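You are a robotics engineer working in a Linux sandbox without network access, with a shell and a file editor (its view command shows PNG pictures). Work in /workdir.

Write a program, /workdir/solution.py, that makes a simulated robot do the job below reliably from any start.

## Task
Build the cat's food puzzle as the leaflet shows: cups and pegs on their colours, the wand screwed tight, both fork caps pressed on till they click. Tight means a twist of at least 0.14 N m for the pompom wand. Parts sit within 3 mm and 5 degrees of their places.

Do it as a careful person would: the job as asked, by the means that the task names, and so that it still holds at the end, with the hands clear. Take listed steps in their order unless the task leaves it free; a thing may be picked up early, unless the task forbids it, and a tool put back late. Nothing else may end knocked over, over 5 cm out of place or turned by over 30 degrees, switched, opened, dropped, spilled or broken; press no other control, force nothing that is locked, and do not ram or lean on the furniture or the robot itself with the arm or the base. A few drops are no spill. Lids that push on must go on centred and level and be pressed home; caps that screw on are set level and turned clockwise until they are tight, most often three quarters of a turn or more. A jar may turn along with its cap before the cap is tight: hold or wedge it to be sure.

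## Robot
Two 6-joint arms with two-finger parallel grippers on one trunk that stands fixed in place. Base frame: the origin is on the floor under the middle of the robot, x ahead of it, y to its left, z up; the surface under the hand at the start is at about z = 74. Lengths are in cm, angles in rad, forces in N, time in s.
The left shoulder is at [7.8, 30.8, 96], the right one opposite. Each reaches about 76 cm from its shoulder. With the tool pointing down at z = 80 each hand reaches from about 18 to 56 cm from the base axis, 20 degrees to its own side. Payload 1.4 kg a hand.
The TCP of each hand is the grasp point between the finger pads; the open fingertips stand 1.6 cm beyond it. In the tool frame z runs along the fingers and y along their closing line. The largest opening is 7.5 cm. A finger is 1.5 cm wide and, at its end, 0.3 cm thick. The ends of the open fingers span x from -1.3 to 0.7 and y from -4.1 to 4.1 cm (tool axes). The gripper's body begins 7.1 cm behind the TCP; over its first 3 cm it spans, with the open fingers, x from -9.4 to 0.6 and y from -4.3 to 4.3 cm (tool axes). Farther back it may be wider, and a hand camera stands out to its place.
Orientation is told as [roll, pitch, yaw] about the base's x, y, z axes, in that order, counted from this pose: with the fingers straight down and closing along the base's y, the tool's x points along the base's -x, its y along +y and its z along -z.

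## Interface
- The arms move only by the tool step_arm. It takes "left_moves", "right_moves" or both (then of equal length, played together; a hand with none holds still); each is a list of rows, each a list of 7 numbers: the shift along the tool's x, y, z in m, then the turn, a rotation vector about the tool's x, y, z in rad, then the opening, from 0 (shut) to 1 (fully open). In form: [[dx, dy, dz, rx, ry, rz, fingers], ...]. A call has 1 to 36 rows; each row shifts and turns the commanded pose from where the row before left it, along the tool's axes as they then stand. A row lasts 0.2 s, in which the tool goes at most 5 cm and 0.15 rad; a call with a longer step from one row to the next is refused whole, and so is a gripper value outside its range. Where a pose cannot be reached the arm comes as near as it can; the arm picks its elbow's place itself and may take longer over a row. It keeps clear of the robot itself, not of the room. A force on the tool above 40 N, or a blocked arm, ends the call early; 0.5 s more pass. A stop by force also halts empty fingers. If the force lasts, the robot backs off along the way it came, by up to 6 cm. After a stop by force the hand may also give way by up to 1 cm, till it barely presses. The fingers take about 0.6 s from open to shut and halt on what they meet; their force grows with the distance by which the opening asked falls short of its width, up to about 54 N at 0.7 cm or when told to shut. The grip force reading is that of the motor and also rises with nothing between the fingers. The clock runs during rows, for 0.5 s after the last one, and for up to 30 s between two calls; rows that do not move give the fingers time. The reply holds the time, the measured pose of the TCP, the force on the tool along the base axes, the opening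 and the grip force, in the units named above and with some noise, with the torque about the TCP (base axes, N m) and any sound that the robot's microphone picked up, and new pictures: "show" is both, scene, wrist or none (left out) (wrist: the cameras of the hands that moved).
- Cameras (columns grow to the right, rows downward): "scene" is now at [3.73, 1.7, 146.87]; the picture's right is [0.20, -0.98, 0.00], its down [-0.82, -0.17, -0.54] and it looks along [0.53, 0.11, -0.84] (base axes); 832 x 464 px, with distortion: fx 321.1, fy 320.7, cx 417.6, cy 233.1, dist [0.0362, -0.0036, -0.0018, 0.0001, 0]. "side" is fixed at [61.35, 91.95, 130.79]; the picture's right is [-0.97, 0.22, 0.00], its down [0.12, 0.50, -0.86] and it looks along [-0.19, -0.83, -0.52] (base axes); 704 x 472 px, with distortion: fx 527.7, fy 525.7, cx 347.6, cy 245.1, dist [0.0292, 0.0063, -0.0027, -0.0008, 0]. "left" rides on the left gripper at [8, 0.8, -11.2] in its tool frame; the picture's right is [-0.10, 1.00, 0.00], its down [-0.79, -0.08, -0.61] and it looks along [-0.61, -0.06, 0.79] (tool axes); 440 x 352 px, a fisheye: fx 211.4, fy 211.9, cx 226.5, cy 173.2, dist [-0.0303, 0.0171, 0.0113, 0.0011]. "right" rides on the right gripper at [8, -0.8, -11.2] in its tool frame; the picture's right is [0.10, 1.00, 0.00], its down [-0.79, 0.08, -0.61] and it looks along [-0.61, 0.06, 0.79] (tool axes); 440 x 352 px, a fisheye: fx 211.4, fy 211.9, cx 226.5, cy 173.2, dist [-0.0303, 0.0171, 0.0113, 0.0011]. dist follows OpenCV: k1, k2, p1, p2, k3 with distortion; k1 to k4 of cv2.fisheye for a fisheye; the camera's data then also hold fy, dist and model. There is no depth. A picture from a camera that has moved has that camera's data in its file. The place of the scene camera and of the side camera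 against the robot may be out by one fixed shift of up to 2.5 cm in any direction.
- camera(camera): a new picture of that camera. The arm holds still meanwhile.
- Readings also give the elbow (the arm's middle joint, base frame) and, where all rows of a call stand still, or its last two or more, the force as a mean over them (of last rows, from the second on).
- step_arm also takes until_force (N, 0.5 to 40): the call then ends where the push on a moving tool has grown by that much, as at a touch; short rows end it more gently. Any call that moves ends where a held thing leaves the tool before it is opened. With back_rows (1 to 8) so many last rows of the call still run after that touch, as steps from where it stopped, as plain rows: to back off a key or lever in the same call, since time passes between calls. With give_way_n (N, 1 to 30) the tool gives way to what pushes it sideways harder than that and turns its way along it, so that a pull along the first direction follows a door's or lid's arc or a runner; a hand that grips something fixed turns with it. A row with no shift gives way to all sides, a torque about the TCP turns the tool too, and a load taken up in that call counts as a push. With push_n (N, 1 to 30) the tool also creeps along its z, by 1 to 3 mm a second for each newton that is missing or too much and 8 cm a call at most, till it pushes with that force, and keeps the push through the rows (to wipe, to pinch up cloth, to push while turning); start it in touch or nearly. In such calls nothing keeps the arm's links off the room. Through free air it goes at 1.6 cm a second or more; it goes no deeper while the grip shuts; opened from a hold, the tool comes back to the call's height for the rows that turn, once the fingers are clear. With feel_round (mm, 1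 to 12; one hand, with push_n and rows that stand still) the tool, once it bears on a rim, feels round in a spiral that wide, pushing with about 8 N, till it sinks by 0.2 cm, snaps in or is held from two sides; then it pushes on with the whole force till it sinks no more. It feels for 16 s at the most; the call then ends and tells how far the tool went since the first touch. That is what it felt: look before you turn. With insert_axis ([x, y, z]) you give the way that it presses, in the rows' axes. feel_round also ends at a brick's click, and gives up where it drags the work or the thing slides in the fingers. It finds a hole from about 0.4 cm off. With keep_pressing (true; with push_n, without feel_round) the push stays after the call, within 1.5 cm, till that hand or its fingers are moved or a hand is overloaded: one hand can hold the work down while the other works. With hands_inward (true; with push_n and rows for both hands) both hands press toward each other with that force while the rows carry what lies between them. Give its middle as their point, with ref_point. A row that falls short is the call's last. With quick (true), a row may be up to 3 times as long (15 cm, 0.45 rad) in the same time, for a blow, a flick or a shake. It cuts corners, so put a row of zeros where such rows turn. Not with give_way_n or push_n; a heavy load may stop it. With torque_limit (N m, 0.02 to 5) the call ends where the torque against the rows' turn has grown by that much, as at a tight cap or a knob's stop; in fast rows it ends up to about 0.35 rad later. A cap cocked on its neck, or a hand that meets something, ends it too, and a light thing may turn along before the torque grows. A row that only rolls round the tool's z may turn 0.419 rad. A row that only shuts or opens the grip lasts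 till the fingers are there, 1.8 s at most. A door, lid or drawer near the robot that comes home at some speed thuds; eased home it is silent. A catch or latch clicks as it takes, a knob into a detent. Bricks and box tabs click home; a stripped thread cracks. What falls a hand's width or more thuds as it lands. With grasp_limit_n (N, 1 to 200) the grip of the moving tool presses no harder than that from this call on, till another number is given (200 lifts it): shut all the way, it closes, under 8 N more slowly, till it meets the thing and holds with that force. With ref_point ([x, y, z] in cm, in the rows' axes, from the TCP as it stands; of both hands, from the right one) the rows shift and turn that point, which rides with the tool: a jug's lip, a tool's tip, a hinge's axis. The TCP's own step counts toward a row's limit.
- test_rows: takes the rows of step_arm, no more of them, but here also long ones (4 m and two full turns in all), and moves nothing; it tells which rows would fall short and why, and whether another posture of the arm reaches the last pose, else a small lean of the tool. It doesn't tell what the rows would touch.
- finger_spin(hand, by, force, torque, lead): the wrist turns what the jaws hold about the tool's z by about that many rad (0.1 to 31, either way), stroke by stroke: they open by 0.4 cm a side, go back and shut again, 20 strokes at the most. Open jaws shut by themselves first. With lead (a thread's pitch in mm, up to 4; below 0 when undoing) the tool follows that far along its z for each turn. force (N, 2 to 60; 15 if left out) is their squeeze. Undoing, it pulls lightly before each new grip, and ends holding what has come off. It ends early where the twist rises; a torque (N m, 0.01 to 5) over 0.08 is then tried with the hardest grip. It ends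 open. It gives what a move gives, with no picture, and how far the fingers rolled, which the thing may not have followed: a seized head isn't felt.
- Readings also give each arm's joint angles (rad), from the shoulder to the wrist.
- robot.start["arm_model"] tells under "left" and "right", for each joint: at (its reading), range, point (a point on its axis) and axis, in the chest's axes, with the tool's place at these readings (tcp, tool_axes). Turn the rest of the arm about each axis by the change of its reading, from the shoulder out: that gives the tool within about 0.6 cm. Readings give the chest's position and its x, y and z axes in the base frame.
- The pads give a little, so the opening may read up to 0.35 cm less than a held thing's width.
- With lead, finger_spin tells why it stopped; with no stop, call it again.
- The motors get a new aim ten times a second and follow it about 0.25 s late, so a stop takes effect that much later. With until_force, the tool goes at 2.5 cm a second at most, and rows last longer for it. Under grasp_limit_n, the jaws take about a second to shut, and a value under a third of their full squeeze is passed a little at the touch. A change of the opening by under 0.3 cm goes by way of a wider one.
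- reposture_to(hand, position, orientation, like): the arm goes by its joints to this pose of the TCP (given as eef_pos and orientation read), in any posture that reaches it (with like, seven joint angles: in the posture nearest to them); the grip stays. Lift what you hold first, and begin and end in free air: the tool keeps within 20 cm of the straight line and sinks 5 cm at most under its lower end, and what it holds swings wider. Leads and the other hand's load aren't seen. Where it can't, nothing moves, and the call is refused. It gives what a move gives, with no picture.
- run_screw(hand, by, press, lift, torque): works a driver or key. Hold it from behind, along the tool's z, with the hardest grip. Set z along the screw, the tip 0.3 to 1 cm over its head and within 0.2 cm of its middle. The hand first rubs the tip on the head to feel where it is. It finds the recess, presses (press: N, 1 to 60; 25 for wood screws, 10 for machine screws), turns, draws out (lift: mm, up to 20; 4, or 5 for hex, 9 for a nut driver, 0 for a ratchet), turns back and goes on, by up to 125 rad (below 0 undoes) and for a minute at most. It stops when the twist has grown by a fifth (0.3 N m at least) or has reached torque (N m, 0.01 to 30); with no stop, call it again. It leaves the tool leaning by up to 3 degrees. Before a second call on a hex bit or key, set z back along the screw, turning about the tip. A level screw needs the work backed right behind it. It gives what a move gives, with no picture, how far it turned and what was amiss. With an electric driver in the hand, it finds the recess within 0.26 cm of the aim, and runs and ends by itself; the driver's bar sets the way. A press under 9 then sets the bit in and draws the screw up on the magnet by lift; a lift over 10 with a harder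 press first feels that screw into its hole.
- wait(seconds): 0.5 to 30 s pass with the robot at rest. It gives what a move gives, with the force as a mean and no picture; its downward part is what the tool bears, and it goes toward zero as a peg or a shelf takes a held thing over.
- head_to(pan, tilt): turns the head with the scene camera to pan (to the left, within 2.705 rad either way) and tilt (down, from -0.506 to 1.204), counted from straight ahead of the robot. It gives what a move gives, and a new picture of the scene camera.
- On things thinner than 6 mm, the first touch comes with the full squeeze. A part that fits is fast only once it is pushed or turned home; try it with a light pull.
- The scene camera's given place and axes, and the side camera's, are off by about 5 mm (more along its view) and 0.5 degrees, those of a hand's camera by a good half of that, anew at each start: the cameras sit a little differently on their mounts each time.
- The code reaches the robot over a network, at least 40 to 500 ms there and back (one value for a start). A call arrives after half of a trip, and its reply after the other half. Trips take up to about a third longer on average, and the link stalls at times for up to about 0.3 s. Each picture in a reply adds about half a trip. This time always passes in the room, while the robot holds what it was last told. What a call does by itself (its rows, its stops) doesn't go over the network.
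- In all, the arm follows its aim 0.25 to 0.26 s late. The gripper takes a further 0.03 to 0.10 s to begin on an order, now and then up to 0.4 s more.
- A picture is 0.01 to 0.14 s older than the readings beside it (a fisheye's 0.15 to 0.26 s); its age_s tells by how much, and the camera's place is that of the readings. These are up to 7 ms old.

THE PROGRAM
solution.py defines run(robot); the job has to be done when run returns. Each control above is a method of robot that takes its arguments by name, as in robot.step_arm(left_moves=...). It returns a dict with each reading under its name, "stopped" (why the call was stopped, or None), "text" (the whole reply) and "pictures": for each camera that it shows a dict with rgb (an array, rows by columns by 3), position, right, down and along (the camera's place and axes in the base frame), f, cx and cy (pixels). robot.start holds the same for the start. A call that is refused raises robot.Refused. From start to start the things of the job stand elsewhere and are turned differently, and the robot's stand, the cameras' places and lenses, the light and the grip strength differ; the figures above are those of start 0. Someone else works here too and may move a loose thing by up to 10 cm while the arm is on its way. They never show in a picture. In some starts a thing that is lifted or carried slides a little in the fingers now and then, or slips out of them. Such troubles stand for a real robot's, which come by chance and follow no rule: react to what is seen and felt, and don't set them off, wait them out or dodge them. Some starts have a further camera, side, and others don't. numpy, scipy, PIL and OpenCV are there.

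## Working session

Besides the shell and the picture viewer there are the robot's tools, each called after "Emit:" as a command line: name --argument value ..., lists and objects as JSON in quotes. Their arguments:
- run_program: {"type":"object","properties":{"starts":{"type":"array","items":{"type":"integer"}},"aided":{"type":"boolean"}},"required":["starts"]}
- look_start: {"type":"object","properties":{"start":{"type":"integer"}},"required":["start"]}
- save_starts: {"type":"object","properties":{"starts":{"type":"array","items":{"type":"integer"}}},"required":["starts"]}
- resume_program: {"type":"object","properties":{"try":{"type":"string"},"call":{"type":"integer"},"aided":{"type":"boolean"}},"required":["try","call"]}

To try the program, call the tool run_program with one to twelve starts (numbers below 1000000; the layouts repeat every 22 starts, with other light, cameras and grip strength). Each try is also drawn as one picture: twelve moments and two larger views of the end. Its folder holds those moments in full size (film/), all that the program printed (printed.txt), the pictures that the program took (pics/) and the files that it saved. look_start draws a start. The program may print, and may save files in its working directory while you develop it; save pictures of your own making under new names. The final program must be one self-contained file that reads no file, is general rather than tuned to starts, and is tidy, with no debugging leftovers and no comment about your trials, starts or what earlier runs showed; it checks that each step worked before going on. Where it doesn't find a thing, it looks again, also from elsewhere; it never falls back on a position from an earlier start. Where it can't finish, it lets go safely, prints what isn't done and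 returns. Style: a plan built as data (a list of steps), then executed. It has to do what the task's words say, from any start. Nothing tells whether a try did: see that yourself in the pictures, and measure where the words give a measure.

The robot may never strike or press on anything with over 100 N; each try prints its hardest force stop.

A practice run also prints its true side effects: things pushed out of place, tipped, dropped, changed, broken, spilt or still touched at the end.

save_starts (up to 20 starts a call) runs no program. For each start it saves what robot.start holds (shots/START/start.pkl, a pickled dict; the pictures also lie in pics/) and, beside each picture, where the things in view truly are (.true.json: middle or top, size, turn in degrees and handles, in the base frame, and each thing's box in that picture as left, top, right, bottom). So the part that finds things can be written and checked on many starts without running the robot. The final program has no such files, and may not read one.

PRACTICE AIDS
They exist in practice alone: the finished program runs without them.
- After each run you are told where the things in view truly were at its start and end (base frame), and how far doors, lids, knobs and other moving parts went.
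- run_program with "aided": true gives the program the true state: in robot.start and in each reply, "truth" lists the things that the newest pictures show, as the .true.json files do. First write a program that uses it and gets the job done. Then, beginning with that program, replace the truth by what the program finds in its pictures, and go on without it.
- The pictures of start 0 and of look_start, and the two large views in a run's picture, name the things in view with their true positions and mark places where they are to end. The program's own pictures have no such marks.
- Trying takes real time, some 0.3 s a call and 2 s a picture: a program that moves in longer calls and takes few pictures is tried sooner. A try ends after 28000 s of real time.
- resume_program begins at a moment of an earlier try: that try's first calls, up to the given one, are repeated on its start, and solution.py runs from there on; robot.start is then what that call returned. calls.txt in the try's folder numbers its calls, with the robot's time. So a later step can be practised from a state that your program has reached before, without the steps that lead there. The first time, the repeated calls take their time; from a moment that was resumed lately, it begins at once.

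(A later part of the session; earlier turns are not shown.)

```bash
cd /workdir && cat src/a_geometry.py src/b_shapes.py
```

```text
"""Builds the cat's food puzzle with two arms, a head camera and two hand cameras.

Lengths are in cm and angles in rad. A pose is a 4 x 4 matrix in the base frame.
"""
import functools
import itertools
import math
from dataclasses import dataclass, field

import cv2
import numpy as np
from scipy.linalg import block_diag
from scipy.ndimage import gaussian_filter1d
from scipy.spatial import ConvexHull
from scipy.spatial.transform import Rotation

# ----------------------------------------------------------------------------- geometry

DEG = math.pi / 180
UP = np.array([0.0, 0.0, 1.0])
DOWN = np.diag([-1.0, 1.0, -1.0])


def rot(v):
    return cv2.Rodrigues(np.asarray(v, float))[0]


def rotvec(R):
    return Rotation.from_matrix(R).as_rotvec()


def rx(a):
    return rot([a, 0, 0])


def ry(a):
    return rot([0, a, 0])


def rz(a):
    return rot([0, 0, a])


def pose(R=None, p=(0, 0, 0)):
    T = np.eye(4)
    if R is not None:
        T[:3, :3] = R
    T[:3, 3] = p
    return T


def at(x, y, z, yaw=0.0):
    return pose(rz(yaw), (x, y, z))


def inv(T):
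    return pose(T[:3, :3].T, -T[:3, :3].T @ T[:3, 3])


def apply(T, points):
    return np.asarray(points, float) @ T[:3, :3].T + T[:3, 3]


def shifted(T, d):
    return pose(T[:3, :3], T[:3, 3] + d)


def raised(T, h):
    return shifted(T, h * UP)


def nudged(T, twist):
    """T turned about its own origin by twist[:3] and shifted by twist[3:], both in base axes."""
    return pose(rot(twist[:3]) @ T[:3, :3], T[:3, 3] + twist[3:])


def between(A, B):
    """The twist that nudges A to B."""
    return np.r_[rotvec(B[:3, :3] @ A[:3, :3].T), B[:3, 3] - A[:3, 3]]


def turned(T, v, about):
    R = rot(v)
    return pose(R @ T[:3, :3], about + R @ (T[:3, 3] - about))


def norm(v):
    return float(np.linalg.norm(v))


def unit(v):
    return v / (np.linalg.norm(v, axis=-1, keepdims=True) + 1e-12)


def wrap(a):
    return (a + math.pi) % (2 * math.pi) - math.pi


def heading(T):
    return math.atan2(T[1, 0], T[0, 0])


def angle(u, v):
    return math.acos(np.clip(unit(u) @ unit(v), -1, 1))


def aligning(u, v):
    """The rotation vector that takes direction u to v."""
    return unit(np.cross(u, v)) * angle(u, v)


def tool_axes(yaw, tilt=0.0):
    """Fingers closing level, pointing down and leaning by tilt toward the heading yaw."""
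    return rz(yaw) @ ry(-tilt) @ DOWN


# ----------------------------------------------------------------------------- kinematics

SIDE = {"left": 1.0, "right": -1.0}
JOINT_RANGE = np.array([[-2.58, 3.01], [-1.53, 2.05], [0.035, 3.05], [-1.535, 1.535], [0.035, 3.1], [-2.059, 2.059]])
UPPER_ARM, FOREARM, FOREARM_BEND = 26.4, math.hypot(24.5, 6.0), math.atan2(6.0, 24.5)
FLANGE = np.array([[0, 0, 1], [0, 1, 0], [-1, 0, 0.0]])


def arm_base(side):
    return np.array([6.0, 30.0 * SIDE[side], 96.0])


def forward(side, q):
    """The tool's pose at these joint angles, and the places of the elbow and the wrist."""
    s = SIDE[side]
    R = rz(-s * q[0])
    elbow = arm_base(side) + R @ [2, 0, 0] + R @ ry(q[1]) @ [0, 0, UPPER_ARM]
    R = R @ ry(q[1] + q[2] - math.pi / 2)
    wrist = elbow + R @ [24.5, 0, 6.0]
    R = R @ ry(q[3])
    hand = wrist + R @ [7.4, 0, 0]
    R = R @ rz(s * (q[4] - math.pi / 2)) @ rx(-s * q[5])
    return pose(R @ FLANGE, hand + R @ [16.63, 0, -4.4]), elbow, wrist


def joints(side, T):
    """Joint angles for one tool pose or a stack of them, and the reach to spare in cm."""
    s = SIDE[side]
    y, z = T[..., :3, 1], T[..., :3, 2]
    w = T[..., :3, 3] - 4.4 * T[..., :3, 0] - 16.63 * z - arm_base(side)
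    swing = np.arctan2(w[..., 1], w[..., 0])
    c, n = np.cos(swing), np.sin(swing)
    aside = np.arcsin(np.clip(c * z[..., 1] - n * z[..., 0], -1, 1))
    pitch = np.arctan2(-z[..., 2], c * z[..., 0] + n * z[..., 1])
    out = np.hypot(w[..., 0], w[..., 1]) - 2 - 7.4 * np.cos(pitch)
    high = w[..., 2] + 7.4 * np.sin(pitch)
    span = np.hypot(out, high)
    bend = np.arccos(np.clip((span**2 - UPPER_ARM**2 - FOREARM**2) / (2 * UPPER_ARM * FOREARM), -1, 1))
    shoulder = np.arctan2(out, high) - np.arctan2(FOREARM * np.sin(bend), UPPER_ARM + FOREARM * np.cos(bend))
    elbow = bend + FOREARM_BEND
    y_out, y_side = c * y[..., 0] + n * y[..., 1], c * y[..., 1] - n * y[..., 0]
    y_along = np.cos(pitch) * y_out - np.sin(pitch) * y[..., 2]
    roll = np.arctan2(np.sin(pitch) * y_out + np.cos(pitch) * y[..., 2], np.cos(aside) * y_side - np.sin(aside) * y_along)
    q = np.stack([-s * swing, shoulder, elbow, pitch - shoulder - elbow + math.pi / 2, math.pi / 2 + s * aside, -s * roll], -1)
    return q, UPPER_ARM + FOREARM - span


def room(side, T, offsets):
    """How far inside the arm's range a pose lies, in cm; a joint's degree counts as a quarter of a cm."""
    q, spare = joints(side, T)
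    inside = np.minimum(q - np.maximum(offsets, 0) - JOINT_RANGE[:, 0], JOINT_RANGE[:, 1] - q + np.minimum(offsets, 0)).min(-1)
    return np.minimum(spare, inside / DEG / 4)


# ----------------------------------------------------------------------------- shapes

TABLE = 74.0
COLOURS = {
    "table": (150, 151, 156), "wood": (225, 197, 148), "edge": (150, 115, 70), "hole": (75, 48, 22), "dark": (88, 62, 48),
    "pit": (22, 14, 10), "fork": (195, 148, 88), "black": (36, 36, 40), "white": (232, 232, 232), "steel": (175, 185, 200),
    "pink": (190, 112, 145), "purple": (100, 60, 132), "teal": (35, 105, 105), "orange": (215, 115, 35),
    "green": (68, 124, 70), "red": (175, 35, 28), "yellow": (190, 150, 35), "blue": (28, 70, 140),
    "red ring": (215, 75, 60), "yellow ring": (230, 208, 80), "blue ring": (68, 115, 175),
    "orange ring": (230, 152, 75), "green ring": (88, 148, 80), "robot": (52, 52, 54), "paper": (232, 228, 218),
}


class Solid:
    """A convex piece: the planes of its faces, and points along its edges with the two faces that meet there."""

    def __init__(self, corners, colour=None, ball=False, spacing=0.2):
        self.corners, self.colour, self.ball = np.asarray(corners, float), colour, ball
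        hull = ConvexHull(self.corners)
        self.planes, face = np.unique(np.round(hull.equations, 5) + 0.0, axis=0, return_inverse=True)
        face = face.ravel()
        self.middle = (self.corners.min(0) + self.corners.max(0)) / 2
        self.radius = np.linalg.norm(self.corners - self.middle, axis=1).max()
        points, tangents, faces = [], [], []
        for i, (simplex, neighbours) in enumerate(zip(hull.simplices, hull.neighbors)):
            for k, j in enumerate(neighbours):
                if j > i and self.planes[face[i], :3] @ self.planes[face[j], :3] < 0.9999:
                    a, b = self.corners[np.delete(simplex, k)]
                    n = max(1, round(norm(b - a) / spacing))
                    points.append(a + (b - a) * (np.arange(n)[:, None] + 0.5) / n)
                    tangents += [unit(b - a)] * n
                    faces += [(face[i], face[j])] * n
        self.points, self.tangents, self.faces = np.concatenate(points), np.array(tangents), np.array(faces)

    def silhouette(self, eye):
        if self.ball:
            d = eye - self.middle
            u = unit(np.cross(d, [0.3, 0.5, 0.8]))
            ring = circle(1, 48) @ [u, np.cross(unit(d), u)]
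            lean = min(self.radius / norm(d), 0.9)
            return self.middle + self.radius * (ring * math.sqrt(1 - lean**2) + unit(d) * lean), np.cross(unit(d), ring), ring
        front = (self.planes[:, :3] @ eye + self.planes[:, 3] > 0)[self.faces]
        rim = front[:, 0] != front[:, 1]
        return self.points[rim], self.tangents[rim], self.planes[self.faces[rim], :3].sum(1)

    def distance(self, points):
        return (points @ self.planes[:, :3].T + self.planes[:, 3]).max(-1)


def circle(r, n=32):
    a = np.arange(n) * 2 * math.pi / n
    return r * np.c_[np.cos(a), np.sin(a)]


def box(x, y, z, colour=None, spacing=0.2):
    """A box; each side is given by its two ends or by half its length."""
    return Solid(list(itertools.product(*[s if np.ndim(s) else (-s, s) for s in (x, y, z)])), colour, spacing=spacing)


def lathe(profile, colour=None, n=32, T=np.eye(4)):
    return Solid(apply(T, [(*p, z) for r, z in profile for p in circle(r, n)]), colour)


def slab(profile, half, colour=None):
    return Solid([(x, y, z) for y, z in profile for x in (-half, half)], colour)


def ball(r, z, colour):
    corners = [(*p, z + r * math.sin(a)) for a in np.linspace(-1.4, 1.4, 9) for p in circle(r * math.cos(a), 12)]
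    return Solid(corners, colour, ball=True)


def marking(corners, z, inside, outside, spacing=0.25):
    """A level, anticlockwise outline with a known colour on either side."""
    rows = []
    for a, b in zip(corners, np.roll(corners, -1, 0)):
        n, t = max(1, round(norm(b - a) / spacing)), unit(b - a)
        rows += [(*(a + (b - a) * (i + 0.5) / n), z, *t, 0, t[1], -t[0], 0, *COLOURS[inside], *COLOURS[outside]) for i in range(n)]
    return np.array(rows)


def disc(x, y, r):
    n = max(12, round(r * 24))
    return circle(r / math.cos(math.pi / n), n) + (x, y)


def oblong(x, y, dx, dy):
    return np.array([(x - dx, y - dy), (x + dx, y - dy), (x + dx, y + dy), (x - dx, y + dy)])


class Shape:
    """Convex solids and markings that make up a thing."""

    def __init__(self, solids, markings=()):
        self.solids = solids
        self.markings = np.concatenate(markings) if len(markings) else np.zeros((0, 15))
        self.corners = np.concatenate([s.corners for s in solids])
        self.middle = (self.corners.min(0) + self.corners.max(0)) / 2
        self.radius = np.linalg.norm(self.corners - self.middle, axis=1).max()

    def edges(self, eye):
        parts = [np.c_[np.hstack(rim), np.zeros((len(rim[0]), 3))] for rim in (s.silhouette(eye) for s in self.solids)]
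        m = self.markings[self.markings[:, 2] < eye[2]]
        rows = np.concatenate(parts + [np.c_[m[:, :9], tone(m[:, 9:12]) - tone(m[:, 12:])]])
        return rows[:, :3], rows[:, 3:6], rows[:, 6:9], rows[:, 9:]

    def distance(self, points):
        return np.min([s.distance(points) for s in self.solids], 0)


@dataclass(eq=False)
class Thing:
    """Something in the room. A vague thing only hides and hinders: its shape is a rough one.

    A thing with a carrier (the board or the holder) stands at the pose local on it and moves with it."""
    kind: str
    shape: Shape
    colour: str
    T: np.ndarray = None
    vague: bool = False
    carrier: object = None
    local: np.ndarray = None

    @property
    def middle(self):
        return apply(self.T, self.shape.middle)

    def put(self, T, carrier=None):
        self.T, self.carrier, self.local = T, carrier, None if carrier is None else inv(carrier.T) @ T


BOARD_TOP, HOLDER_TOP = 2.4, 1.6
STUD = (1.6, 0.2)
FORK_SLOTS = [(-13.6, 5.0), (-2.6, 5.0)]
FENCE_SLOTS = [(6.6, -4.8), (10.2, -4.8), (13.8, -4.8)]
PEG_HOLES = {"green": [(7.0, 3.6), (11.4, 3.6)], "orange": [(4.8, 8.0), (9.2, 8.0), (13.6, 8.0)]}
CUP_WELLS = {"red": (-12.2, -6.6), "yellow": (-6.2, -6.6), "blue": (-0.2, -6.6)}
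HOLDER_PLACES = {
    "fence": [at(u, -5, 0.4) for u in (-9.5, -5.5, -1.5)],
    "fork": [at(u, -5, 0.4) for u in (3.5, 8.5)],
    "tall peg": [at(u, v, 0.5) for u, v in ((-9.5, 3.5), (-0.3, 3.5), (-7.2, 8), (-4.9, 3.5), (-2.6, 8))],
    "wand": [at(7, 4.4, 0.4)],
}


def board_shape():
    marks = [marking(disc(*p, 2.8), BOARD_TOP, colour + " ring", "wood") for colour, p in CUP_WELLS.items()]
    marks += [marking(oblong(*p, 0.51, 1.81), BOARD_TOP, "hole", "wood") for p in FORK_SLOTS]
    marks += [marking(oblong(*p, 0.32, 4.22), BOARD_TOP, "hole", "wood", 0.4) for p in FENCE_SLOTS]
    for colour, holes in PEG_HOLES.items():
        marks += [marking(disc(*p, r), BOARD_TOP, inside, "wood") for p in holes for r, inside in ((1.2, colour + " ring"), (0.46, "hole"))]
    return Shape([box(16, 10.5, (0, BOARD_TOP), spacing=0.5)], marks)


def peg_shape(height):
    return Shape([lathe([(0.45, 0), (0.45, 1.1)], n=24), lathe([(0.8, 1.1), (0.8, height - 0.4), (0.45, height)])])


def finger_shape(s):
    cuts = [(1.4, -0.42, 0.25), (0.8, -1.0, 0.41), (-0.5, -2.06, 0.56), (-2.5, -3.1, 1.23), (-4.4, -5.8, 2.08)]
    rings = [[(x, s * y, z) for x in (back, 0.6) for y in (0, thick)] for z, back, thick in cuts]
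    return Shape([Solid(a + b) for a, b in zip(rings, rings[1:])])


LEVEL_AXIS = pose(ry(math.pi / 2) @ rz(math.pi / 6))
SHAPES = {
    "board": board_shape(),
    "holder": Shape([box(12, 10.5, (0, HOLDER_TOP), spacing=0.4)],
                    [marking(disc(*T[:2, 3], 0.5), HOLDER_TOP, "pit", "dark") for T in HOLDER_PLACES["tall peg"][3:]]),
    "leaflet": Shape([Solid([(x, y, z) for y in (-21, 21) for x, z in ((0, 0), (15, 26), (19, 0))], spacing=0.7)]),
    "wand": Shape([lathe([(1.32, 0), (1.32, 2.35), (1.17, 2.5)], "black"), lathe([(0.41, 2.5), (0.41, 10.3)], n=24), ball(1.36, 11.5, "pink")]),
    "fork": Shape([box(0.5, 1.8, (0, 5.55))]
                  + [slab([(s * 1.8, 5), (s * 1.8, 7.4), (s * 0.85, 7.4), (s * 0.45, 7), (s * 0.45, 5)], 0.5) for s in (-1, 1)]),
    "drum": Shape([lathe([(2.45, -4.2), (2.45, 4.2)], n=6, T=LEVEL_AXIS), lathe([(0.4, -6.25), (0.4, 6.25)], "steel", 16, LEVEL_AXIS)]),
    "cap": Shape([box(0.8, 2.1, (0, 1.4))]),
    "short peg": peg_shape(4.5),
    "tall peg": peg_shape(6.8),
    "fence": Shape([box(0.3, 4.2, (0, 3.7))]
                   + [slab([(max(y - 1.4, -4.2), 3.7), (min(y + 1.4, 4.2), 3.7), (y, 4.4)], 0.3) for y in (-4.2, -1.4, 1.4, 4.2)]),
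    "cup": Shape([lathe([(1.95, 0), (2.05, 3.0)], n=48)]),
    "lid": Shape([lathe([(1.75, 0), (1.75, 0.75)]), lathe([(2.25, 0.75), (2.25, 1.0)], n=48),
                  lathe([(0.6, 1.0), (0.6, 2.4)], n=24), lathe([(0.75, 2.4), (0.75, 3.0)], n=24)]),
}
FINGERS = {s: finger_shape(s) for s in (-1, 1)}
PALM = Shape([box((-9.4, 0.7), 7.2, (-9.5, -4.3)), box((-7.3, -1.5), 2.9, (-20, -9))])


def gripper(tool, width, vague=True):
    """The fingers and the palm, as things that show in the hand's own camera."""
    return [Thing("finger", FINGERS[s], "robot", tool @ at(0, s * width / 2, 0), vague) for s in (-1, 1)] + [Thing("palm", PALM, "robot", tool, True)]
```

```bash
cd /workdir && cat src/c_vision.py src/d_world.py
```

```text
# ----------------------------------------------------------------------------- pictures


class View:
    """One picture with its lens, and the camera's pose as told (given) and as it is believed to be (T)."""

    def __init__(self, picture):
        self.rgb = np.asarray(picture["rgb"])
        self.image = self.rgb.astype(np.float32)
        U, _, V = np.linalg.svd(np.array([picture["right"], picture["down"], picture["along"]], float).T)
        self.given = pose(U @ V, picture["position"])
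        self.T = self.given.copy()
        self.f = np.array([picture["f"], picture.get("fy", picture["f"])], float)
        self.centre = np.array([picture["cx"], picture["cy"]], float)
        self.k = np.r_[np.asarray(picture.get("dist", ()), float), np.zeros(5)][:5]
        self.fisheye = picture.get("model") == "fisheye"
        self.size = np.array(self.rgb.shape[1::-1])
        self.tones = tone(cv2.GaussianBlur(self.image, (0, 0), 0.9)).astype(np.float32)

    @property
    def eye(self):
        return self.T[:3, 3]

    def project(self, points):
        Q, k = (np.asarray(points, float) - self.eye) @ self.T[:3, :3], self.k
        if self.fisheye:
            r = np.hypot(Q[..., 0], Q[..., 1]) + 1e-9
            t = np.arctan2(r, Q[..., 2])
            s = t * t
            flat = Q[..., :2] * (t * (1 + s * (k[0] + s * (k[1] + s * (k[2] + s * k[3])))) / r)[..., None]
        else:
            depth = np.maximum(Q[..., 2], 1e-3)
            x, y = np.clip(Q[..., 0] / depth, -2, 2), np.clip(Q[..., 1] / depth, -2, 2)
            s = x * x + y * y
            d = 1 + s * (k[0] + s * (k[1] + s * k[4]))
            flat = np.stack([x * d + 2 * k[2] * x * y + k[3] * (s + 2 * x * x),
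                             y * d + k[2] * (s + 2 * y * y) + 2 * k[3] * x * y], -1)
        return flat * self.f + self.centre

    def rays(self, pixels):
        m, k = (np.asarray(pixels, float) - self.centre) / self.f, self.k
        if self.fisheye:
            d = np.linalg.norm(m, axis=-1, keepdims=True) + 1e-9
            t = d
            for _ in range(6):
                s = t * t
                t = d / (1 + s * (k[0] + s * (k[1] + s * (k[2] + s * k[3]))))
            local = np.concatenate([m / d * np.sin(t), np.cos(t)], -1)
        else:
            m = cv2.undistortPoints(m.reshape(-1, 1, 2), np.eye(3), k).reshape(m.shape)
            local = unit(np.concatenate([m, np.ones(m.shape[:-1] + (1,))], -1))
        return local @ self.T[:3, :3].T

    def on_level(self, pixels, z):
        d = self.rays(pixels)
        return self.eye + d * ((z - self.eye[2]) / np.minimum(d[..., 2], -1e-3))[..., None]

    def shows(self, pixels, border=4):
        inside = ((pixels > border) & (pixels < self.size - 1 - border)).all(-1)
        return inside & (np.linalg.norm(pixels - self.centre, axis=-1) < 226 - border) if self.fisheye else inside

    def sample(self, pixels, image=None, how=cv2.INTER_CUBIC):
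        image = self.image if image is None else image
        grid = pixels.reshape(-1, pixels.shape[-2], 2).astype(np.float32)
        values = cv2.remap(image, grid, None, how, borderMode=cv2.BORDER_REPLICATE)
        return values.reshape(pixels.shape[:-1] + image.shape[2:])


def tone(rgb):
    """Log colour as two hue axes and a brightness axis. Differences of tones don't depend on the light's colour."""
    return np.log(np.clip(rgb, 0, 255) + 10.0) @ TONE_AXES


TONE_AXES = np.array([[0.707, 0.408, 0.26], [-0.707, 0.408, 0.26], [0.0, -0.816, 0.26]])


def cast(eye, rays, things, swell=0.0):
    """For each ray: how far off it meets the first thing, that thing's index (-1: none) and its colour."""
    far = np.where(rays[:, 2] < -1e-3, (TABLE - eye[2]) / np.minimum(rays[:, 2], -1e-3), 1e4)
    hit = np.full(len(rays), -1)
    colour = np.tile(np.array(COLOURS["table"], float), (len(rays), 1))
    for i, thing in enumerate(things):
        pad = swell if thing.vague else 0.0
        start, d = apply(inv(thing.T), eye), rays @ thing.T[:3, :3]
        for solid in thing.shape.solids:
            to = solid.middle - start
            near = np.flatnonzero(d @ to > math.sqrt(max(to @ to - (solid.radius + pad) ** 2, 0)) - 1e-6 - (norm(to) < solid.radius + pad) * 1e3)
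            if not len(near):
                continue
            slope = d[near] @ solid.planes[:, :3].T
            t = -(solid.planes[:, :3] @ start + solid.planes[:, 3] - pad) / np.where(abs(slope) < 1e-9, 1e-9, slope)
            enter, leave = np.where(slope < 0, t, -1e9).max(1), np.where(slope >= 0, t, 1e9).min(1)
            first = (enter < leave) & (enter > 0) & (enter < far[near])
            near = near[first]
            far[near], hit[near], colour[near] = enter[first], i, COLOURS[solid.colour or thing.colour]
    return far, hit, colour


@dataclass
class Outline:
    """Points on a thing's visible edges (in its own frame), the edges' normals in the picture and the tone step across them."""
    thing: object
    points: np.ndarray
    normals: np.ndarray
    steps: np.ndarray
    pixels: np.ndarray = None
    found: np.ndarray = None
    like: np.ndarray = None

    def misses(self, view):
        return np.sum((view.project(apply(self.thing.T, self.points)) - self.pixels) * self.normals, 1)

    def agreeing(self, view, within=0.9):
        return self.found & (abs(self.misses(view)) < within) if len(self.points) else np.zeros(0, bool)


def outline(view, thing, things):
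    """What should show of a thing's silhouette and markings among all the things."""
    local, tangent, outward, marked = thing.shape.edges(apply(inv(thing.T), view.eye))
    R = thing.T[:3, :3]
    points = apply(thing.T, local)
    pixels = view.project(points)
    along = view.project(points + 0.02 * tangent @ R.T) - pixels
    normals = unit(along[:, ::-1] * [1, -1])
    normals *= np.sign(np.sum(normals * (view.project(points + 0.02 * outward @ R.T) - pixels), 1))[:, None]
    keep = view.shows(pixels) & ((points - view.eye) @ view.T[:3, 2] > 1)
    cell = np.c_[np.floor(pixels / 2.5), np.round(np.arctan2(normals[:, 1], normals[:, 0]) / 1.6)]
    keep = np.flatnonzero(keep)[np.unique(cell[keep], axis=0, return_index=True)[1]]
    local, points, pixels, normals, marked = local[keep], points[keep], pixels[keep], normals[keep], marked[keep]
    if not len(local):
        return Outline(thing, local, normals, marked, pixels, np.zeros(0, bool))
    things = [thing] + [t for t in things if t is not thing]
    rays = view.rays(pixels + np.array([0, -1.2, 2.0])[:, None, None] * normals)
    far, hit, colour = (a.reshape((3, -1) + a.shape[1:]) for a in cast(view.eye, rays.reshape(-1, 3), things, 0.25))
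    vague = np.array([t.vague for t in things] + [False])[hit]
    depth = np.linalg.norm(points - view.eye, axis=1)
    plain = ~marked.any(1)
    steps = np.where(plain[:, None], tone(colour[1]) - tone(colour[2]), marked)
    keep = (far[0] > depth - 0.25) & (hit[1] == 0) & ~vague[2] & (np.linalg.norm(steps, axis=1) > 0.09)
    keep &= np.where(plain, (hit[2] <= 0) | (far[2] > depth - 0.8), hit[2] == 0)
    return Outline(thing, local[keep], normals[keep], steps[keep], pixels[keep], np.zeros(keep.sum(), bool))


def likeness(seen, wanted):
    """How well tone steps in the picture match the wanted ones, from 0 to about 1."""
    size = np.linalg.norm(wanted, axis=-1)
    along = np.sum(seen * wanted, -1) / size
    return np.clip(along / np.minimum(0.7 * size, 0.35), 0, 1.3) * np.clip(along / (np.linalg.norm(seen, axis=-1) + 0.02), 0, 1) ** 2


def match(view, line, reach):
    """Moves each of an outline's pixels across its edge, by up to reach, to where the picture shows that edge."""
    if not len(line.points):
        return line
    s = np.arange(-reach - 2.5, reach + 2.51, 0.5)
    across = line.pixels[:, None] + s[:, None] * line.normals[:, None]
    side = (line.normals[:, ::-1] * [1, -1])[:, None]
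    profile = np.clip(sum(view.sample(across + k * side) for k in (-0.8, 0, 0.8)) / 3, 0, 255)
    tones = tone(profile)
    step = tones[:, :-6] - tones[:, 6:]
    like = likeness(step, line.steps[:, None])
    strength = np.linalg.norm(step, axis=-1)
    score = like * (0.7 + 0.3 * strength / (strength.max(1, keepdims=True) + 1e-6)) * np.exp(-0.5 * (s[3:-3] / (0.9 * reach)) ** 2)
    rows, j = np.arange(len(score)), score.argmax(1)
    slope = -gaussian_filter1d(np.einsum("nsc,nc->ns", profile, profile[rows, j] - profile[rows, j + 6]), 1.3, axis=1, order=1)
    near = np.clip(j[:, None] + 3 + np.arange(-3, 4), 1, len(s) - 2)
    k = near[rows, slope[rows[:, None], near].argmax(1)]
    a, b, c = slope[rows, k - 1], slope[rows, k], slope[rows, k + 1]
    offset = s[k] + 0.5 * np.clip(0.5 * (a - c) / (a - 2 * b + c - 1e-12), -1, 1)
    line.pixels = line.pixels + offset[:, None] * line.normals
    line.like = np.minimum(like[rows, j], 1)
    line.found = (line.like > 0.28) & (b >= a) & (b >= c)
    return line


def seek(view, line, about, spread, tries=1500, rounds=4):
    """Searches for the twist of a thing about a point that lays its outline best on the picture.

    The columns of spread are the twists it may take, each as long as is likely. Returns their weights and the score."""
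    best, score = np.zeros(spread.shape[1]), 0.0
    if len(line.points) < 6:
        return best, score
    dice = np.random.default_rng(0)
    some = dice.permutation(len(line.points))[:150]
    points, normals, steps = apply(line.thing.T, line.points[some]) - about, line.normals[some], line.steps[some]
    for k in range(rounds):
        weights = np.vstack([best, best + dice.normal(size=(tries, len(best))) * 1.2 * 0.4**k])
        twists = weights @ spread.T
        pixels = view.project(about + points @ Rotation.from_rotvec(twists[:, :3]).as_matrix().transpose(0, 2, 1) + twists[:, None, 3:])
        gap = max(1.3, 2.6 - 0.5 * k)
        inside, outside = (view.sample(pixels + s * gap * normals, view.tones, cv2.INTER_LINEAR) for s in (-1, 1))
        scores = (likeness(inside - outside, steps) * view.shows(pixels)).mean(1) - 0.003 * np.sum(weights**2, 1)
        best, score = weights[scores.argmax()], scores.max()
    return best, score


def levers(view, line, about):
    """How each miss of an outline grows with a twist of its thing about a point."""
    points = apply(line.thing.T, line.points)
    here = view.project(points)
    pull = np.stack([np.sum((view.project(points + 0.01 * e) - here) * line.normals, 1) for e in np.eye(3)], 1) / 0.01
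    return np.c_[np.cross(points - about, pull), pull]


def trust(view, line, reach):
    """Weights of an outline's points in a fit: those far off count little, and many count as fewer."""
    scale = max(0.45, reach / 5)
    return line.found / (1 + (line.misses(view) / scale) ** 2) ** 1.5 / (scale**2 * max(1.5, math.sqrt(line.found.sum()) / 5))


def fit(views, thing, things, freedom, reaches=(6, 4, 2.5, 2)):
    """Fits a thing's pose to pictures. The columns of freedom are the twists it may take, each as long as is likely.

    Returns the share of its outline that the pictures bear out, and the number of those points."""
    start, x = thing.T, np.zeros(freedom.shape[1])
    for reach in reaches:
        lines = [(view, match(view, outline(view, thing, things), reach)) for view in views]
        lines = [(view, line) for view, line in lines if len(line.points)]
        for _ in range(4):
            H, g = np.eye(len(x)), x.copy()
            for view, line in lines:
                J, w = levers(view, line, thing.T[:3, 3]) @ freedom, trust(view, line, reach)
                H += J.T @ (J * w[:, None])
                g += J.T @ (w * line.misses(view))
            x = x - np.linalg.solve(H, g)
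            thing.T = nudged(start, freedom @ x)
    good = sum(int(line.agreeing(view).sum()) for view, line in lines)
    return good / max(1, sum(len(line.points) for _, line in lines)), good


# ----------------------------------------------------------------------------- what is known


def sagged(q, errors):
    """True joint angles from read ones: each joint has an offset, and four of them give under the arm's weight."""
    forearm = q[1] + q[2] - math.pi / 2
    hand = math.cos(forearm + q[3]) * math.sin(q[4])
    load = [0, math.sin(q[1]) + 0.8 * math.cos(forearm) + 0.3 * hand, math.cos(forearm) + 0.4 * hand, hand,
            math.sin(forearm + q[3]) * math.cos(q[4]), 0]
    return q + errors[:6] + load * np.r_[0, errors[6:10], 0]


def slopes(function, x):
    """The twists of a pose for a unit change of each of its arguments."""
    here = function(x)
    return np.array([between(here, function(x + 1e-4 * e)) for e in np.eye(len(x))]).T / 1e-4


def level_freedom(shift, turn):
    return np.diag([0, 0, turn, shift, shift, 0.0])[:, 2:5]


class World:
    """The things on the table, and one joint estimate of the errors of arms and cameras and of the places of board and holder."""

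    SLOTS = {"left": slice(0, 16), "right": slice(16, 32), "head": slice(32, 38), "board": slice(38, 41), "holder": slice(41, 44)}

    def __init__(self):
        arm = [0.04] * 6 + [0.015] * 4 + [0.004] * 3 + [0.25] * 3
        self.x = np.zeros(44)
        self.cov = np.diag(np.r_[arm, arm, [0.01] * 3, [1.5] * 3, [0.1, 3, 3] * 2] ** 2)
        self.board, self.holder = Thing("board", SHAPES["board"], "wood"), Thing("holder", SHAPES["holder"], "dark")
        self.leaflet = Thing("leaflet", SHAPES["leaflet"], "paper")
        self.parts = []

    @property
    def bases(self):
        return [t for t in (self.board, self.holder) if t.T is not None]

    def things(self, without=()):
        return [t for t in (self.board, self.holder, self.leaflet, *self.parts) if t.T is not None and t not in without]

    def arrange(self):
        for base in self.bases:
            yaw, x, y = self.x[self.SLOTS[base.kind]]
            base.T = at(x, y, TABLE, yaw)
        for part in self.parts:
            if part.carrier is not None:
                part.T = part.carrier.T @ part.local

    def loosen(self, base, shift, turn, T=None):
        """Allows for the board or the holder having moved by about so much, or to about T."""
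        slot = self.SLOTS[base.kind]
        self.cov[slot, slot] += np.diag([turn, shift, shift]) ** 2
        if T is not None:
            self.x[slot], base.T = (heading(T), T[0, 3], T[1, 3]), T
            self.arrange()

    def errors(self, source, x=None):
        return (self.x if x is None else x)[self.SLOTS[source]]

    def absorb(self, view, camera, wobble, anchors, things, search=False):
        """Updates the estimate from the edges of the anchors in a picture, and sets the picture's pose.

        camera gives that pose from the estimate, and wobble is the covariance of what a single picture adds to it.
        Returns for each anchor how many points of its outline the picture bears out, and how many should show."""
        x0, n = self.x.copy(), len(self.x)
        cov = block_diag(self.cov, wobble)
        moves_camera = np.c_[slopes(camera, x0), np.eye(6)]
        z = np.zeros(n + 6)

        def place():
            self.x = x0 + z[:n]
            self.arrange()
            view.T = nudged(camera(self.x), z[n:])

        def moves(thing):
            """The twist of a thing against the camera, about the camera, for a change of each unknown."""
            twists = -moves_camera
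            if thing.kind in self.SLOTS:
                twists[2:5, self.SLOTS[thing.kind]] += np.eye(3)
                twists[3:, self.SLOTS[thing.kind].start] += np.cross(UP, view.eye - thing.T[:3, 3])
            return twists

        place()
        if search:
            line = max((outline(view, t, things) for t in anchors), key=lambda line: len(line.points) * (1 + (line.thing is self.board)))
            M = moves(line.thing)
            spread = np.linalg.cholesky(M @ cov @ M.T)
            z = cov @ M.T @ np.linalg.solve(spread.T, seek(view, line, view.eye, spread)[0])
            place()
        prior = H = np.linalg.inv(cov)
        for reach in (5, 3, 2):
            lines = [match(view, outline(view, t, things), reach) for t in anchors]
            for _ in range(3):
                H, g = prior.copy(), prior @ z
                for line in lines:
                    if line.found.sum() > 8:
                        J, w = levers(view, line, view.eye) @ moves(line.thing), trust(view, line, reach)
                        H += J.T @ (J * w[:, None])
                        g += J.T @ (w * line.misses(view))
                z = z - np.linalg.solve(H, g)
                place()
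        counts = [(int(line.agreeing(view).sum()), len(line.points)) for line in lines]
        if all(good > 0.3 * shown for good, shown in counts if shown > 60):
            self.cov = np.linalg.inv(H)[:n, :n]
        else:
            z = np.zeros(n + 6)
            place()
        return counts
```

```bash
cd /workdir && cat src/e_find.py src/f_plan.py
```

```text
# ----------------------------------------------------------------------------- finding things


def resting(kind, R):
    """The pose of a thing that is turned by R and lies on the table, with its middle over the origin."""
    shape = SHAPES[kind]
    return pose(R, np.r_[-(R @ shape.middle)[:2], TABLE - (shape.corners @ R[2]).min()])


UPRIGHT, LYING = np.eye(3), ry(math.pi / 2)
RESTS = {kind: [resting(kind, R) for R in turns] for kind, turns in {
    "wand": [UPRIGHT], "fork": [UPRIGHT, LYING], "drum": [UPRIGHT], "cap": [UPRIGHT], "short peg": [UPRIGHT, LYING],
    "tall peg": [UPRIGHT, LYING], "fence": [UPRIGHT, LYING], "cup": [UPRIGHT, LYING], "lid": [UPRIGHT]}.items()}
ROUND = ("wand", "short peg", "tall peg", "cup", "lid")
CELL = 0.3
AREA = np.stack(np.meshgrid(np.arange(17, 88, CELL), np.arange(-68, 78, CELL), indexing="ij"), -1)


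def upright(T):
    return T[2, 2] > 0.95


def table_map(view, height):
    """The picture as seen from above at a height over the table, in tones against the table's own."""
    pixels = view.project(np.dstack([AREA, np.full(AREA.shape[:2], TABLE + height)]))
    tones, shown = view.sample(pixels, view.tones, cv2.INTER_LINEAR), view.shows(pixels)
    inner = shown & (abs(AREA - (50, 8)) < (26, 52)).all(-1)
    return (tones - np.median(tones[inner], 0)) * shown[..., None] if inner.any() else tones * 0


def blobs(view, colour, radius, height, count):
    """The places where a patch of this colour and about this radius stands out most."""
    tones, wanted = table_map(view, height), tone(np.array(COLOURS[colour])) - tone(np.array(COLOURS["table"]))
    along = tones @ unit(wanted)
    like = np.clip(along / norm(wanted), 0, 1) * np.clip(along / (np.linalg.norm(tones, axis=-1) + 0.02), 0, 1) ** 6
    stands_out = cv2.GaussianBlur(like, (0, 0), 0.6 * radius / CELL) - cv2.GaussianBlur(like, (0, 0), 1.3 * radius / CELL)
    peaks = (stands_out == cv2.dilate(stands_out, np.ones((9, 9)))) & (stands_out > 0.02)
    return AREA[peaks][np.argsort(-stands_out[peaks])][:count]


def shown_well(view, thing, things):
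    """How well a picture bears out a thing at its pose, from 0 to about 1."""
    line = match(view, outline(view, thing, things), 2)
    if len(line.points) < 8:
        return 0.0
    return np.sum(line.found * np.sqrt(line.like) * np.exp(-0.5 * line.misses(view) ** 2)) / (len(line.points) + 3)


def best_pose(view, thing, things, guesses, spread, tries=60, keep=3):
    """Tries out guesses of a thing's pose, each within its spread, and fits the likeliest. Returns the best score and pose."""
    probe, rough, fitted = Thing(thing.kind, thing.shape, thing.colour), [], [(0.0, None)]
    things = [t for t in things if t is not thing]
    for guess in guesses:
        probe.T = guess
        weights, score = seek(view, outline(view, probe, things), guess[:3, 3], spread, tries, 3)
        rough.append((score * (1 if upright(guess) else 0.8), nudged(guess, spread @ weights)))
    for _, probe.T in sorted(rough, key=lambda entry: -entry[0])[:keep]:
        fit([view], probe, things, spread, (3, 2))
        fitted.append((shown_well(view, probe, things) * (1 if upright(probe.T) else 0.92), probe.T))
    return max(fitted, key=lambda entry: entry[0])


def ways_to_lie(kind, place, fallen):
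    """The poses in which a part may rest on the table at a place."""
    for rest in RESTS[kind] if fallen or "peg" in kind else RESTS[kind][:1]:
        turns = 1 if kind in ROUND and upright(rest) else 8 if upright(rest) else 16
        for k in range(turns):
            yield at(*place, 0, k * math.pi / 8) @ rest


def find_on_table(view, part, things, fallen=False, near=None, within=14.0):
    """Looks for a part on the table, apart from the other things. Returns the best score and pose."""
    others = [t for t in things if t is not part]
    height = 2.1 if part.kind == "drum" else min(1.1, part.shape.middle[2])
    places = blobs(view, part.colour, min(2.6, 0.7 * part.shape.radius), height, 80)
    points = np.c_[places, np.full(len(places), TABLE + height)]
    free = cast(view.eye, unit(points - view.eye), others)[0] > np.linalg.norm(points - view.eye, axis=1) + 0.3
    for other in others:
        free &= other.shape.distance(apply(inv(other.T), points)) > (1.0 if other.kind == part.kind else 0.2)
    if near is not None:
        free &= np.linalg.norm(places - near[:2], axis=1) < within
    found = [(0.0, None)]
    for place in places[free][:5]:
        spread = level_freedom(0.22 * part.shape.radius, 0.15)
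        found.append(best_pose(view, part, others, ways_to_lie(part.kind, place, fallen), spread, keep=4))
        if found[-1][0] > 0.65:
            break
    return max(found, key=lambda entry: entry[0])


def find_base(view, base):
    """Looks for the board, or for the holder with its usual load. Returns the best score and pose."""
    solids = list(base.shape.solids)
    if base.kind == "holder":
        solids += [Solid(apply(T, solid.corners), colour) for kind, colour in (("fence", "teal"), ("fork", "fork"))
                   for T in HOLDER_PLACES[kind] for solid in SHAPES[kind].solids[:1]]
    probe, found = Thing(base.kind, Shape(solids, [base.shape.markings]), base.colour), [(0.0, None)]
    for place in blobs(view, base.colour, 9, 2, 6):
        guesses = [at(*place, TABLE, yaw) for yaw in np.arange(0, 2 * math.pi, 12 * DEG)]
        spread = np.c_[level_freedom(2, 0.07), np.r_[0, 0, 0, 1.5 * unit(guesses[0][:3, 3] - view.eye)]]
        score, T = best_pose(view, probe, [], guesses, spread, 150)
        if T is not None:
            guesses = [at(T[0, 3], T[1, 3], TABLE, heading(T) + k * math.pi / 2) for k in range(4)]
            found += [(score, T), best_pose(view, probe, [], guesses, spread * [1, 2, 2, 1], 2000)]
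        if max(score for score, _ in found) > 0.65:
            break
    score, T = max(found, key=lambda entry: entry[0])
    return score, None if T is None else at(T[0, 3], T[1, 3], TABLE, heading(T))


def find_leaflet(view, leaflet, things):
    guesses = [at(x, y, TABLE) for x in range(58, 86, 6) for y in range(-24, 41, 8)]
    return best_pose(view, leaflet, things, guesses, level_freedom(3, 0.1), 150)


# ----------------------------------------------------------------------------- grasps and routes

PLINTH = Thing("plinth", Shape([box((-20, 16.5), 44, (TABLE, 85.6), spacing=9)]), "robot", np.eye(4), True)
TIP = 1.6


@functools.cache
def hand_balls(side, width):
    """The hand as balls (x, y, z, radius) in the tool's frame."""
    balls = []
    for z in np.arange(TIP, -5.3, -0.5):
        thick, back = np.interp(-z, (-1.6, 0.5, 2.5, 5.3), (0.3, 0.6, 1.3, 2.9)), z - 2.1
        balls += [(x, s * (width / 2 + y), z, 0) for x in np.linspace(back, 0.6, round(1.7 - back)) for y in (0, thick) for s in (-1, 1)]
    half = max(4.2, width / 2 + 2.7)
    balls += [(x, y, z, 0.7) for x in np.linspace(-9.1, 0.3, 8) for y in np.linspace(-half, half, 8) for z in (-5.8, -7.4, -9.0)
              if z > -6 or abs(y) == half or abs(x + 4.4) > 4.5]
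    balls += [(-4.4, 0, z, 3.5) for z in (-11, -13.5, -16, -19)] + [(x, 0, -19.5, 4.0) for x in (-7.5, -10)]
    balls += [(x, 0.1 * x * SIDE[side], -12.5, 1.1) for x in (0, 1.7, 3.4, 5.1, 6.5)] + [(8.8, 0.8 * SIDE[side], -12.4, 2.0)]
    return np.array(balls, float)


def placed(balls, T):
    return np.c_[apply(T, balls[:, :3]), balls[:, 3]]


def arm_balls(side, T):
    _, elbow, wrist = forward(side, joints(side, T)[0])
    return np.array([(*(wrist + (elbow - wrist) * t), 4.5) for t in (0, 0.15, 0.3, 0.5)])


def clearance(balls, things, most=2.5):
    """The least gap between the balls and the things or the table."""
    gap = min(most, (balls[:, 2] - balls[:, 3]).min() - TABLE)
    low, high = (balls[:, :3] - balls[:, 3:]).min(0), (balls[:, :3] + balls[:, 3:]).max(0)
    for thing in things:
        middle, within = thing.middle, thing.shape.radius + most
        if norm(middle - np.clip(middle, low, high)) < within:
            near = balls[np.linalg.norm(balls[:, :3] - middle, axis=1) - balls[:, 3] < within]
            if len(near):
                gap = min(gap, (thing.shape.distance(apply(inv(thing.T), near[:, :3])) - near[:, 3]).min())
    return gap


@dataclass
class Grasp:
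    """The tool's pose in a part's frame, the width that it holds, how much wider it opens, and what speaks against it."""
    G: np.ndarray
    width: float
    play: float
    cost: float = 0.0


def grasps_for(kind):
    def leaning(yaw, point, width, play, cost=0.0, tilts=(-30, -15, 0, 10, 20, 30, 37, 44, 50, 55, 60)):
        return [Grasp(pose(tool_axes(yaw * DEG, t * DEG), point), width, play, cost) for t in tilts]

    def shallow(tilt, z):
        """For a lying peg: the fingertips end just short of the table."""
        out = TIP * abs(math.sin(tilt * DEG)) + 0.6 * abs(math.cos(tilt * DEG)) - 0.6
        return leaning(0, (-math.copysign(out, tilt), 0, z), 1.6, 1.2, 0.5, (tilt,))

    if kind == "wand":
        return leaning(0, (0, 0, 11.5), 2.7, 1.8, tilts=(0, 10, 20, 30, 37, 44, 50, 55, 60))
    if kind == "fork":
        return leaning(90, (0, 0, 5.2), 1.0, 1.6) + leaning(0, (0, 0, 5.6), 3.6, 1.4, 0.1)
    if kind == "fence":
        return [g for y in (0, -2.2, 2.2) for g in leaning(90, (0, y, 3.3), 0.6, 1.4, 0.3 * abs(y))]
    if kind == "cup":
        return leaning(0, (0, 0, 3.2), 4.1, 1.2)
    if kind == "lid":
        return leaning(0, (0, 0, 2.95), 1.5, 1.6)
    if kind == "cap":
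        return leaning(0, (0, 0, 1.9), 4.2, 1.4) + [g for y in (0, -1.0) for g in leaning(90, (0, y, 1.9), 1.6, 1.0, 0.3 * abs(y))]
    if kind == "drum":
        return leaning(0, (0, 0, 0.2), 4.9, 1.6)
    z = 3.4 if kind == "short peg" else 5.2
    return leaning(0, (0, 0, z), 1.6, 1.4) + [g for t in (45, 52, 60, 70, 80, 90, 105, 120) for s in (-1, 1) for g in shallow(s * t, z)]


GRASPS = {kind: grasps_for(kind) for kind in RESTS}


@dataclass
class Seat:
    """A place for a part: its pose on the carrier (none: in the room), and how far it sinks on its way in."""
    local: np.ndarray
    carrier: Thing = None
    depth: float = 0.0
    cost: float = 0.0

    @property
    def T(self):
        return self.local if self.carrier is None else self.carrier.T @ self.local


def symmetries(kind, T):
    """The turns that leave a part at this pose as good as it is."""
    if kind in ROUND:
        return np.array([at(0, 0, 0, k * 10 * DEG) for k in range(36)])
    spins = range(-60, 61, 10) if kind == "drum" and T[2, 3] > TABLE + 5 else (0,)
    return np.array([pose(rz(yaw) @ rx(spin * DEG)) for yaw in (0, math.pi) for spin in spins])


def rise(part, T, tool):
    """How far the hand must rise from a grasp for the fingertips to be above the part."""
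    return max(2.0, apply(T, part.shape.corners)[:, 2].max() - tool[2, 3] + 1.7) + 1.0


class Choice:
    """The ways in which one hand can hold a part at one place with given grasps. Obstacles are looked at only on demand."""

    def __init__(self, world, side, part, T, grasps):
        self.side, self.part, self.T, self.grasps = side, part, T, grasps
        self.things = world.things(without=[part]) + [PLINTH]
        self.variants = T @ symmetries(part.kind, T)
        self.tools = self.variants[None] @ np.array([g.G for g in grasps])[:, None]
        above = self.tools.copy()
        above[..., 2, 3] += 4.5
        offsets = world.errors(side)[:6]
        spare = np.minimum(room(side, self.tools, offsets), room(side, above, offsets) + 0.2)
        lean = np.arccos(np.clip(-self.tools[..., 2, 2], -1, 1))
        askew = joints(side, self.tools)[0][..., 4:] - (math.pi / 2, 0)
        self.costs = 4 * np.exp(-np.maximum(spare, 0) / 1.2) + 0.6 * lean**2 + 0.1 * np.sum(askew**2, -1) + abs(self.tools[..., 2, 1])
        level = abs(self.tools[..., 2, 1]) < (0.9 if part.kind == "drum" else 0.12)
        self.costs[(spare < 0.25) | ~level] = np.inf
        self.checked = np.zeros(self.costs.shape, bool)

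    def bounds(self):
        return self.costs.min(1)

    def settle(self, g):
        """Looks at the obstacles until the best variant for grasp g is known, and returns its index."""
        while True:
            s = self.costs[g].argmin()
            if self.checked[g, s] or np.isinf(self.costs[g, s]):
                return s
            grasp, tool = self.grasps[g], self.tools[g, s]
            hand = np.vstack([placed(hand_balls(self.side, round(grasp.width + grasp.play, 1)), tool), arm_balls(self.side, tool)])
            gap = clearance(np.vstack([hand + (0, 0, h, 0) for h in (0, 1.5, 3.5, 6)]), self.things, 1.2)
            self.costs[g, s] += 3 * math.exp(-gap / 0.3) if gap > 0.08 else np.inf
            self.checked[g, s] = True


def resting_places(world, part):
    """Where a part can be put down on its way: free holes and slots, and free parts of the table."""
    others = world.things(without=[part])
    seats = []
    if "peg" in part.kind:
        seats += [Seat(T, world.holder, 1.1, 1.0) for T in HOLDER_PLACES["tall peg"]]
        seats += [Seat(at(*p, BOARD_TOP - 1.1), world.board, 1.1, 1.0) for holes in PEG_HOLES.values() for p in holes]
    seats = [s for s in seats if all(norm(t.T[:3, 3] - s.T[:3, 3]) > 1.5 for t in others) and norm(part.T[:3, 3] - s.T[:3, 3]) > 1.5]
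    spots = np.array([(x, y, TABLE + 1) for x in range(27, 62, 3) for y in range(-42, 46, 3)], float)
    gaps = np.min([t.shape.distance(apply(inv(t.T), spots)) for t in others], 0) - min(part.shape.radius, 4.5)
    rests = RESTS[part.kind] if "peg" in part.kind and not upright(part.T) else RESTS[part.kind][:1]
    taken = []
    for i in np.argsort(abs(spots[:, 1]) - 3 * np.minimum(gaps, 4)):
        if gaps[i] > 1.5 and all(norm(spots[i] - p) > 7 for p in taken) and len(taken) < 16:
            taken.append(spots[i])
            for rest in rests:
                topples = upright(rest) and part.kind in ("wand", "fork", "fence", "short peg", "tall peg")
                yaws = (0,) if part.kind in ROUND and upright(rest) else range(0, 180 if upright(rest) else 360, 30)
                seats += [Seat(at(*spots[i, :2], 0, yaw * DEG) @ rest, cost=1.0 + 3 * topples + 3 / gaps[i]) for yaw in yaws]
    return seats


@dataclass
class Leg:
    """One carry: the hand, its grasp, the turn of the part's frame that the grasp refers to, and where the part goes."""
    side: str
    grasp: Grasp
    turn: np.ndarray
    seat: Seat


def route(world, part, goal, shunned=()):
    """The cheapest way to bring a part to its seat in up to three carries: its cost and its legs."""
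    grasps = GRASPS[part.kind]
    seats = [Seat(part.T), goal]
    choices = [[Choice(world, side, part, seat.T, grasps) for side in SIDE] for seat in seats]
    penalty = np.array([[g.cost + 2 * sum(side == s and g is tried for s, tried in shunned) for g in grasps] for side in SIDE]).ravel()
    best = (np.inf, [])
    for carries in (1, 2, 3):
        if best[0] < 3.0 * carries - 1:
            break
        if carries == 2:
            seats += resting_places(world, part)
            choices += [[Choice(world, side, part, seat.T, grasps) for side in SIDE] for seat in seats[2:]]
        table = np.array([np.concatenate([c.bounds() for c in pair]) for pair in choices])
        stay = np.array([np.inf, np.inf] + [seat.cost for seat in seats[2:]])
        while True:
            first, last = (table + table[0] + penalty).min(1) + stay, (table + table[1] + penalty).min(1) + stay
            if carries == 1:
                stops = []
            elif carries == 2:
                stops = [np.argmin(first + last - np.where(np.isinf(stay), 0, stay))]
            else:
                a, b = np.argsort(first)[:40], np.argsort(last)[:40]
                i, j = np.unravel_index((first[a, None] + last[b] + (table[a, None] + table[b] + penalty).min(2)).argmin(), (len(a), len(b)))
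                stops = [a[i], b[j]]
            path, total, legs, before = [0, *stops, 1], stay[stops].sum(), [], table.copy()
            for start, end in zip(path, path[1:]):
                costs = before[start] + before[end] + penalty
                total += costs.min()
                hand, g = divmod(costs.argmin(), len(grasps))
                for node in (end, start):
                    variant = choices[node][hand].variants[choices[node][hand].settle(g)]
                    table[node, costs.argmin()] = choices[node][hand].costs[g].min()
                legs.append(Leg(list(SIDE)[hand], grasps[g], inv(seats[start].T) @ variant, seats[end]))
            if total >= best[0]:
                break
            if np.array_equal(table, before):
                best = (total, legs)
                break
    return best
```

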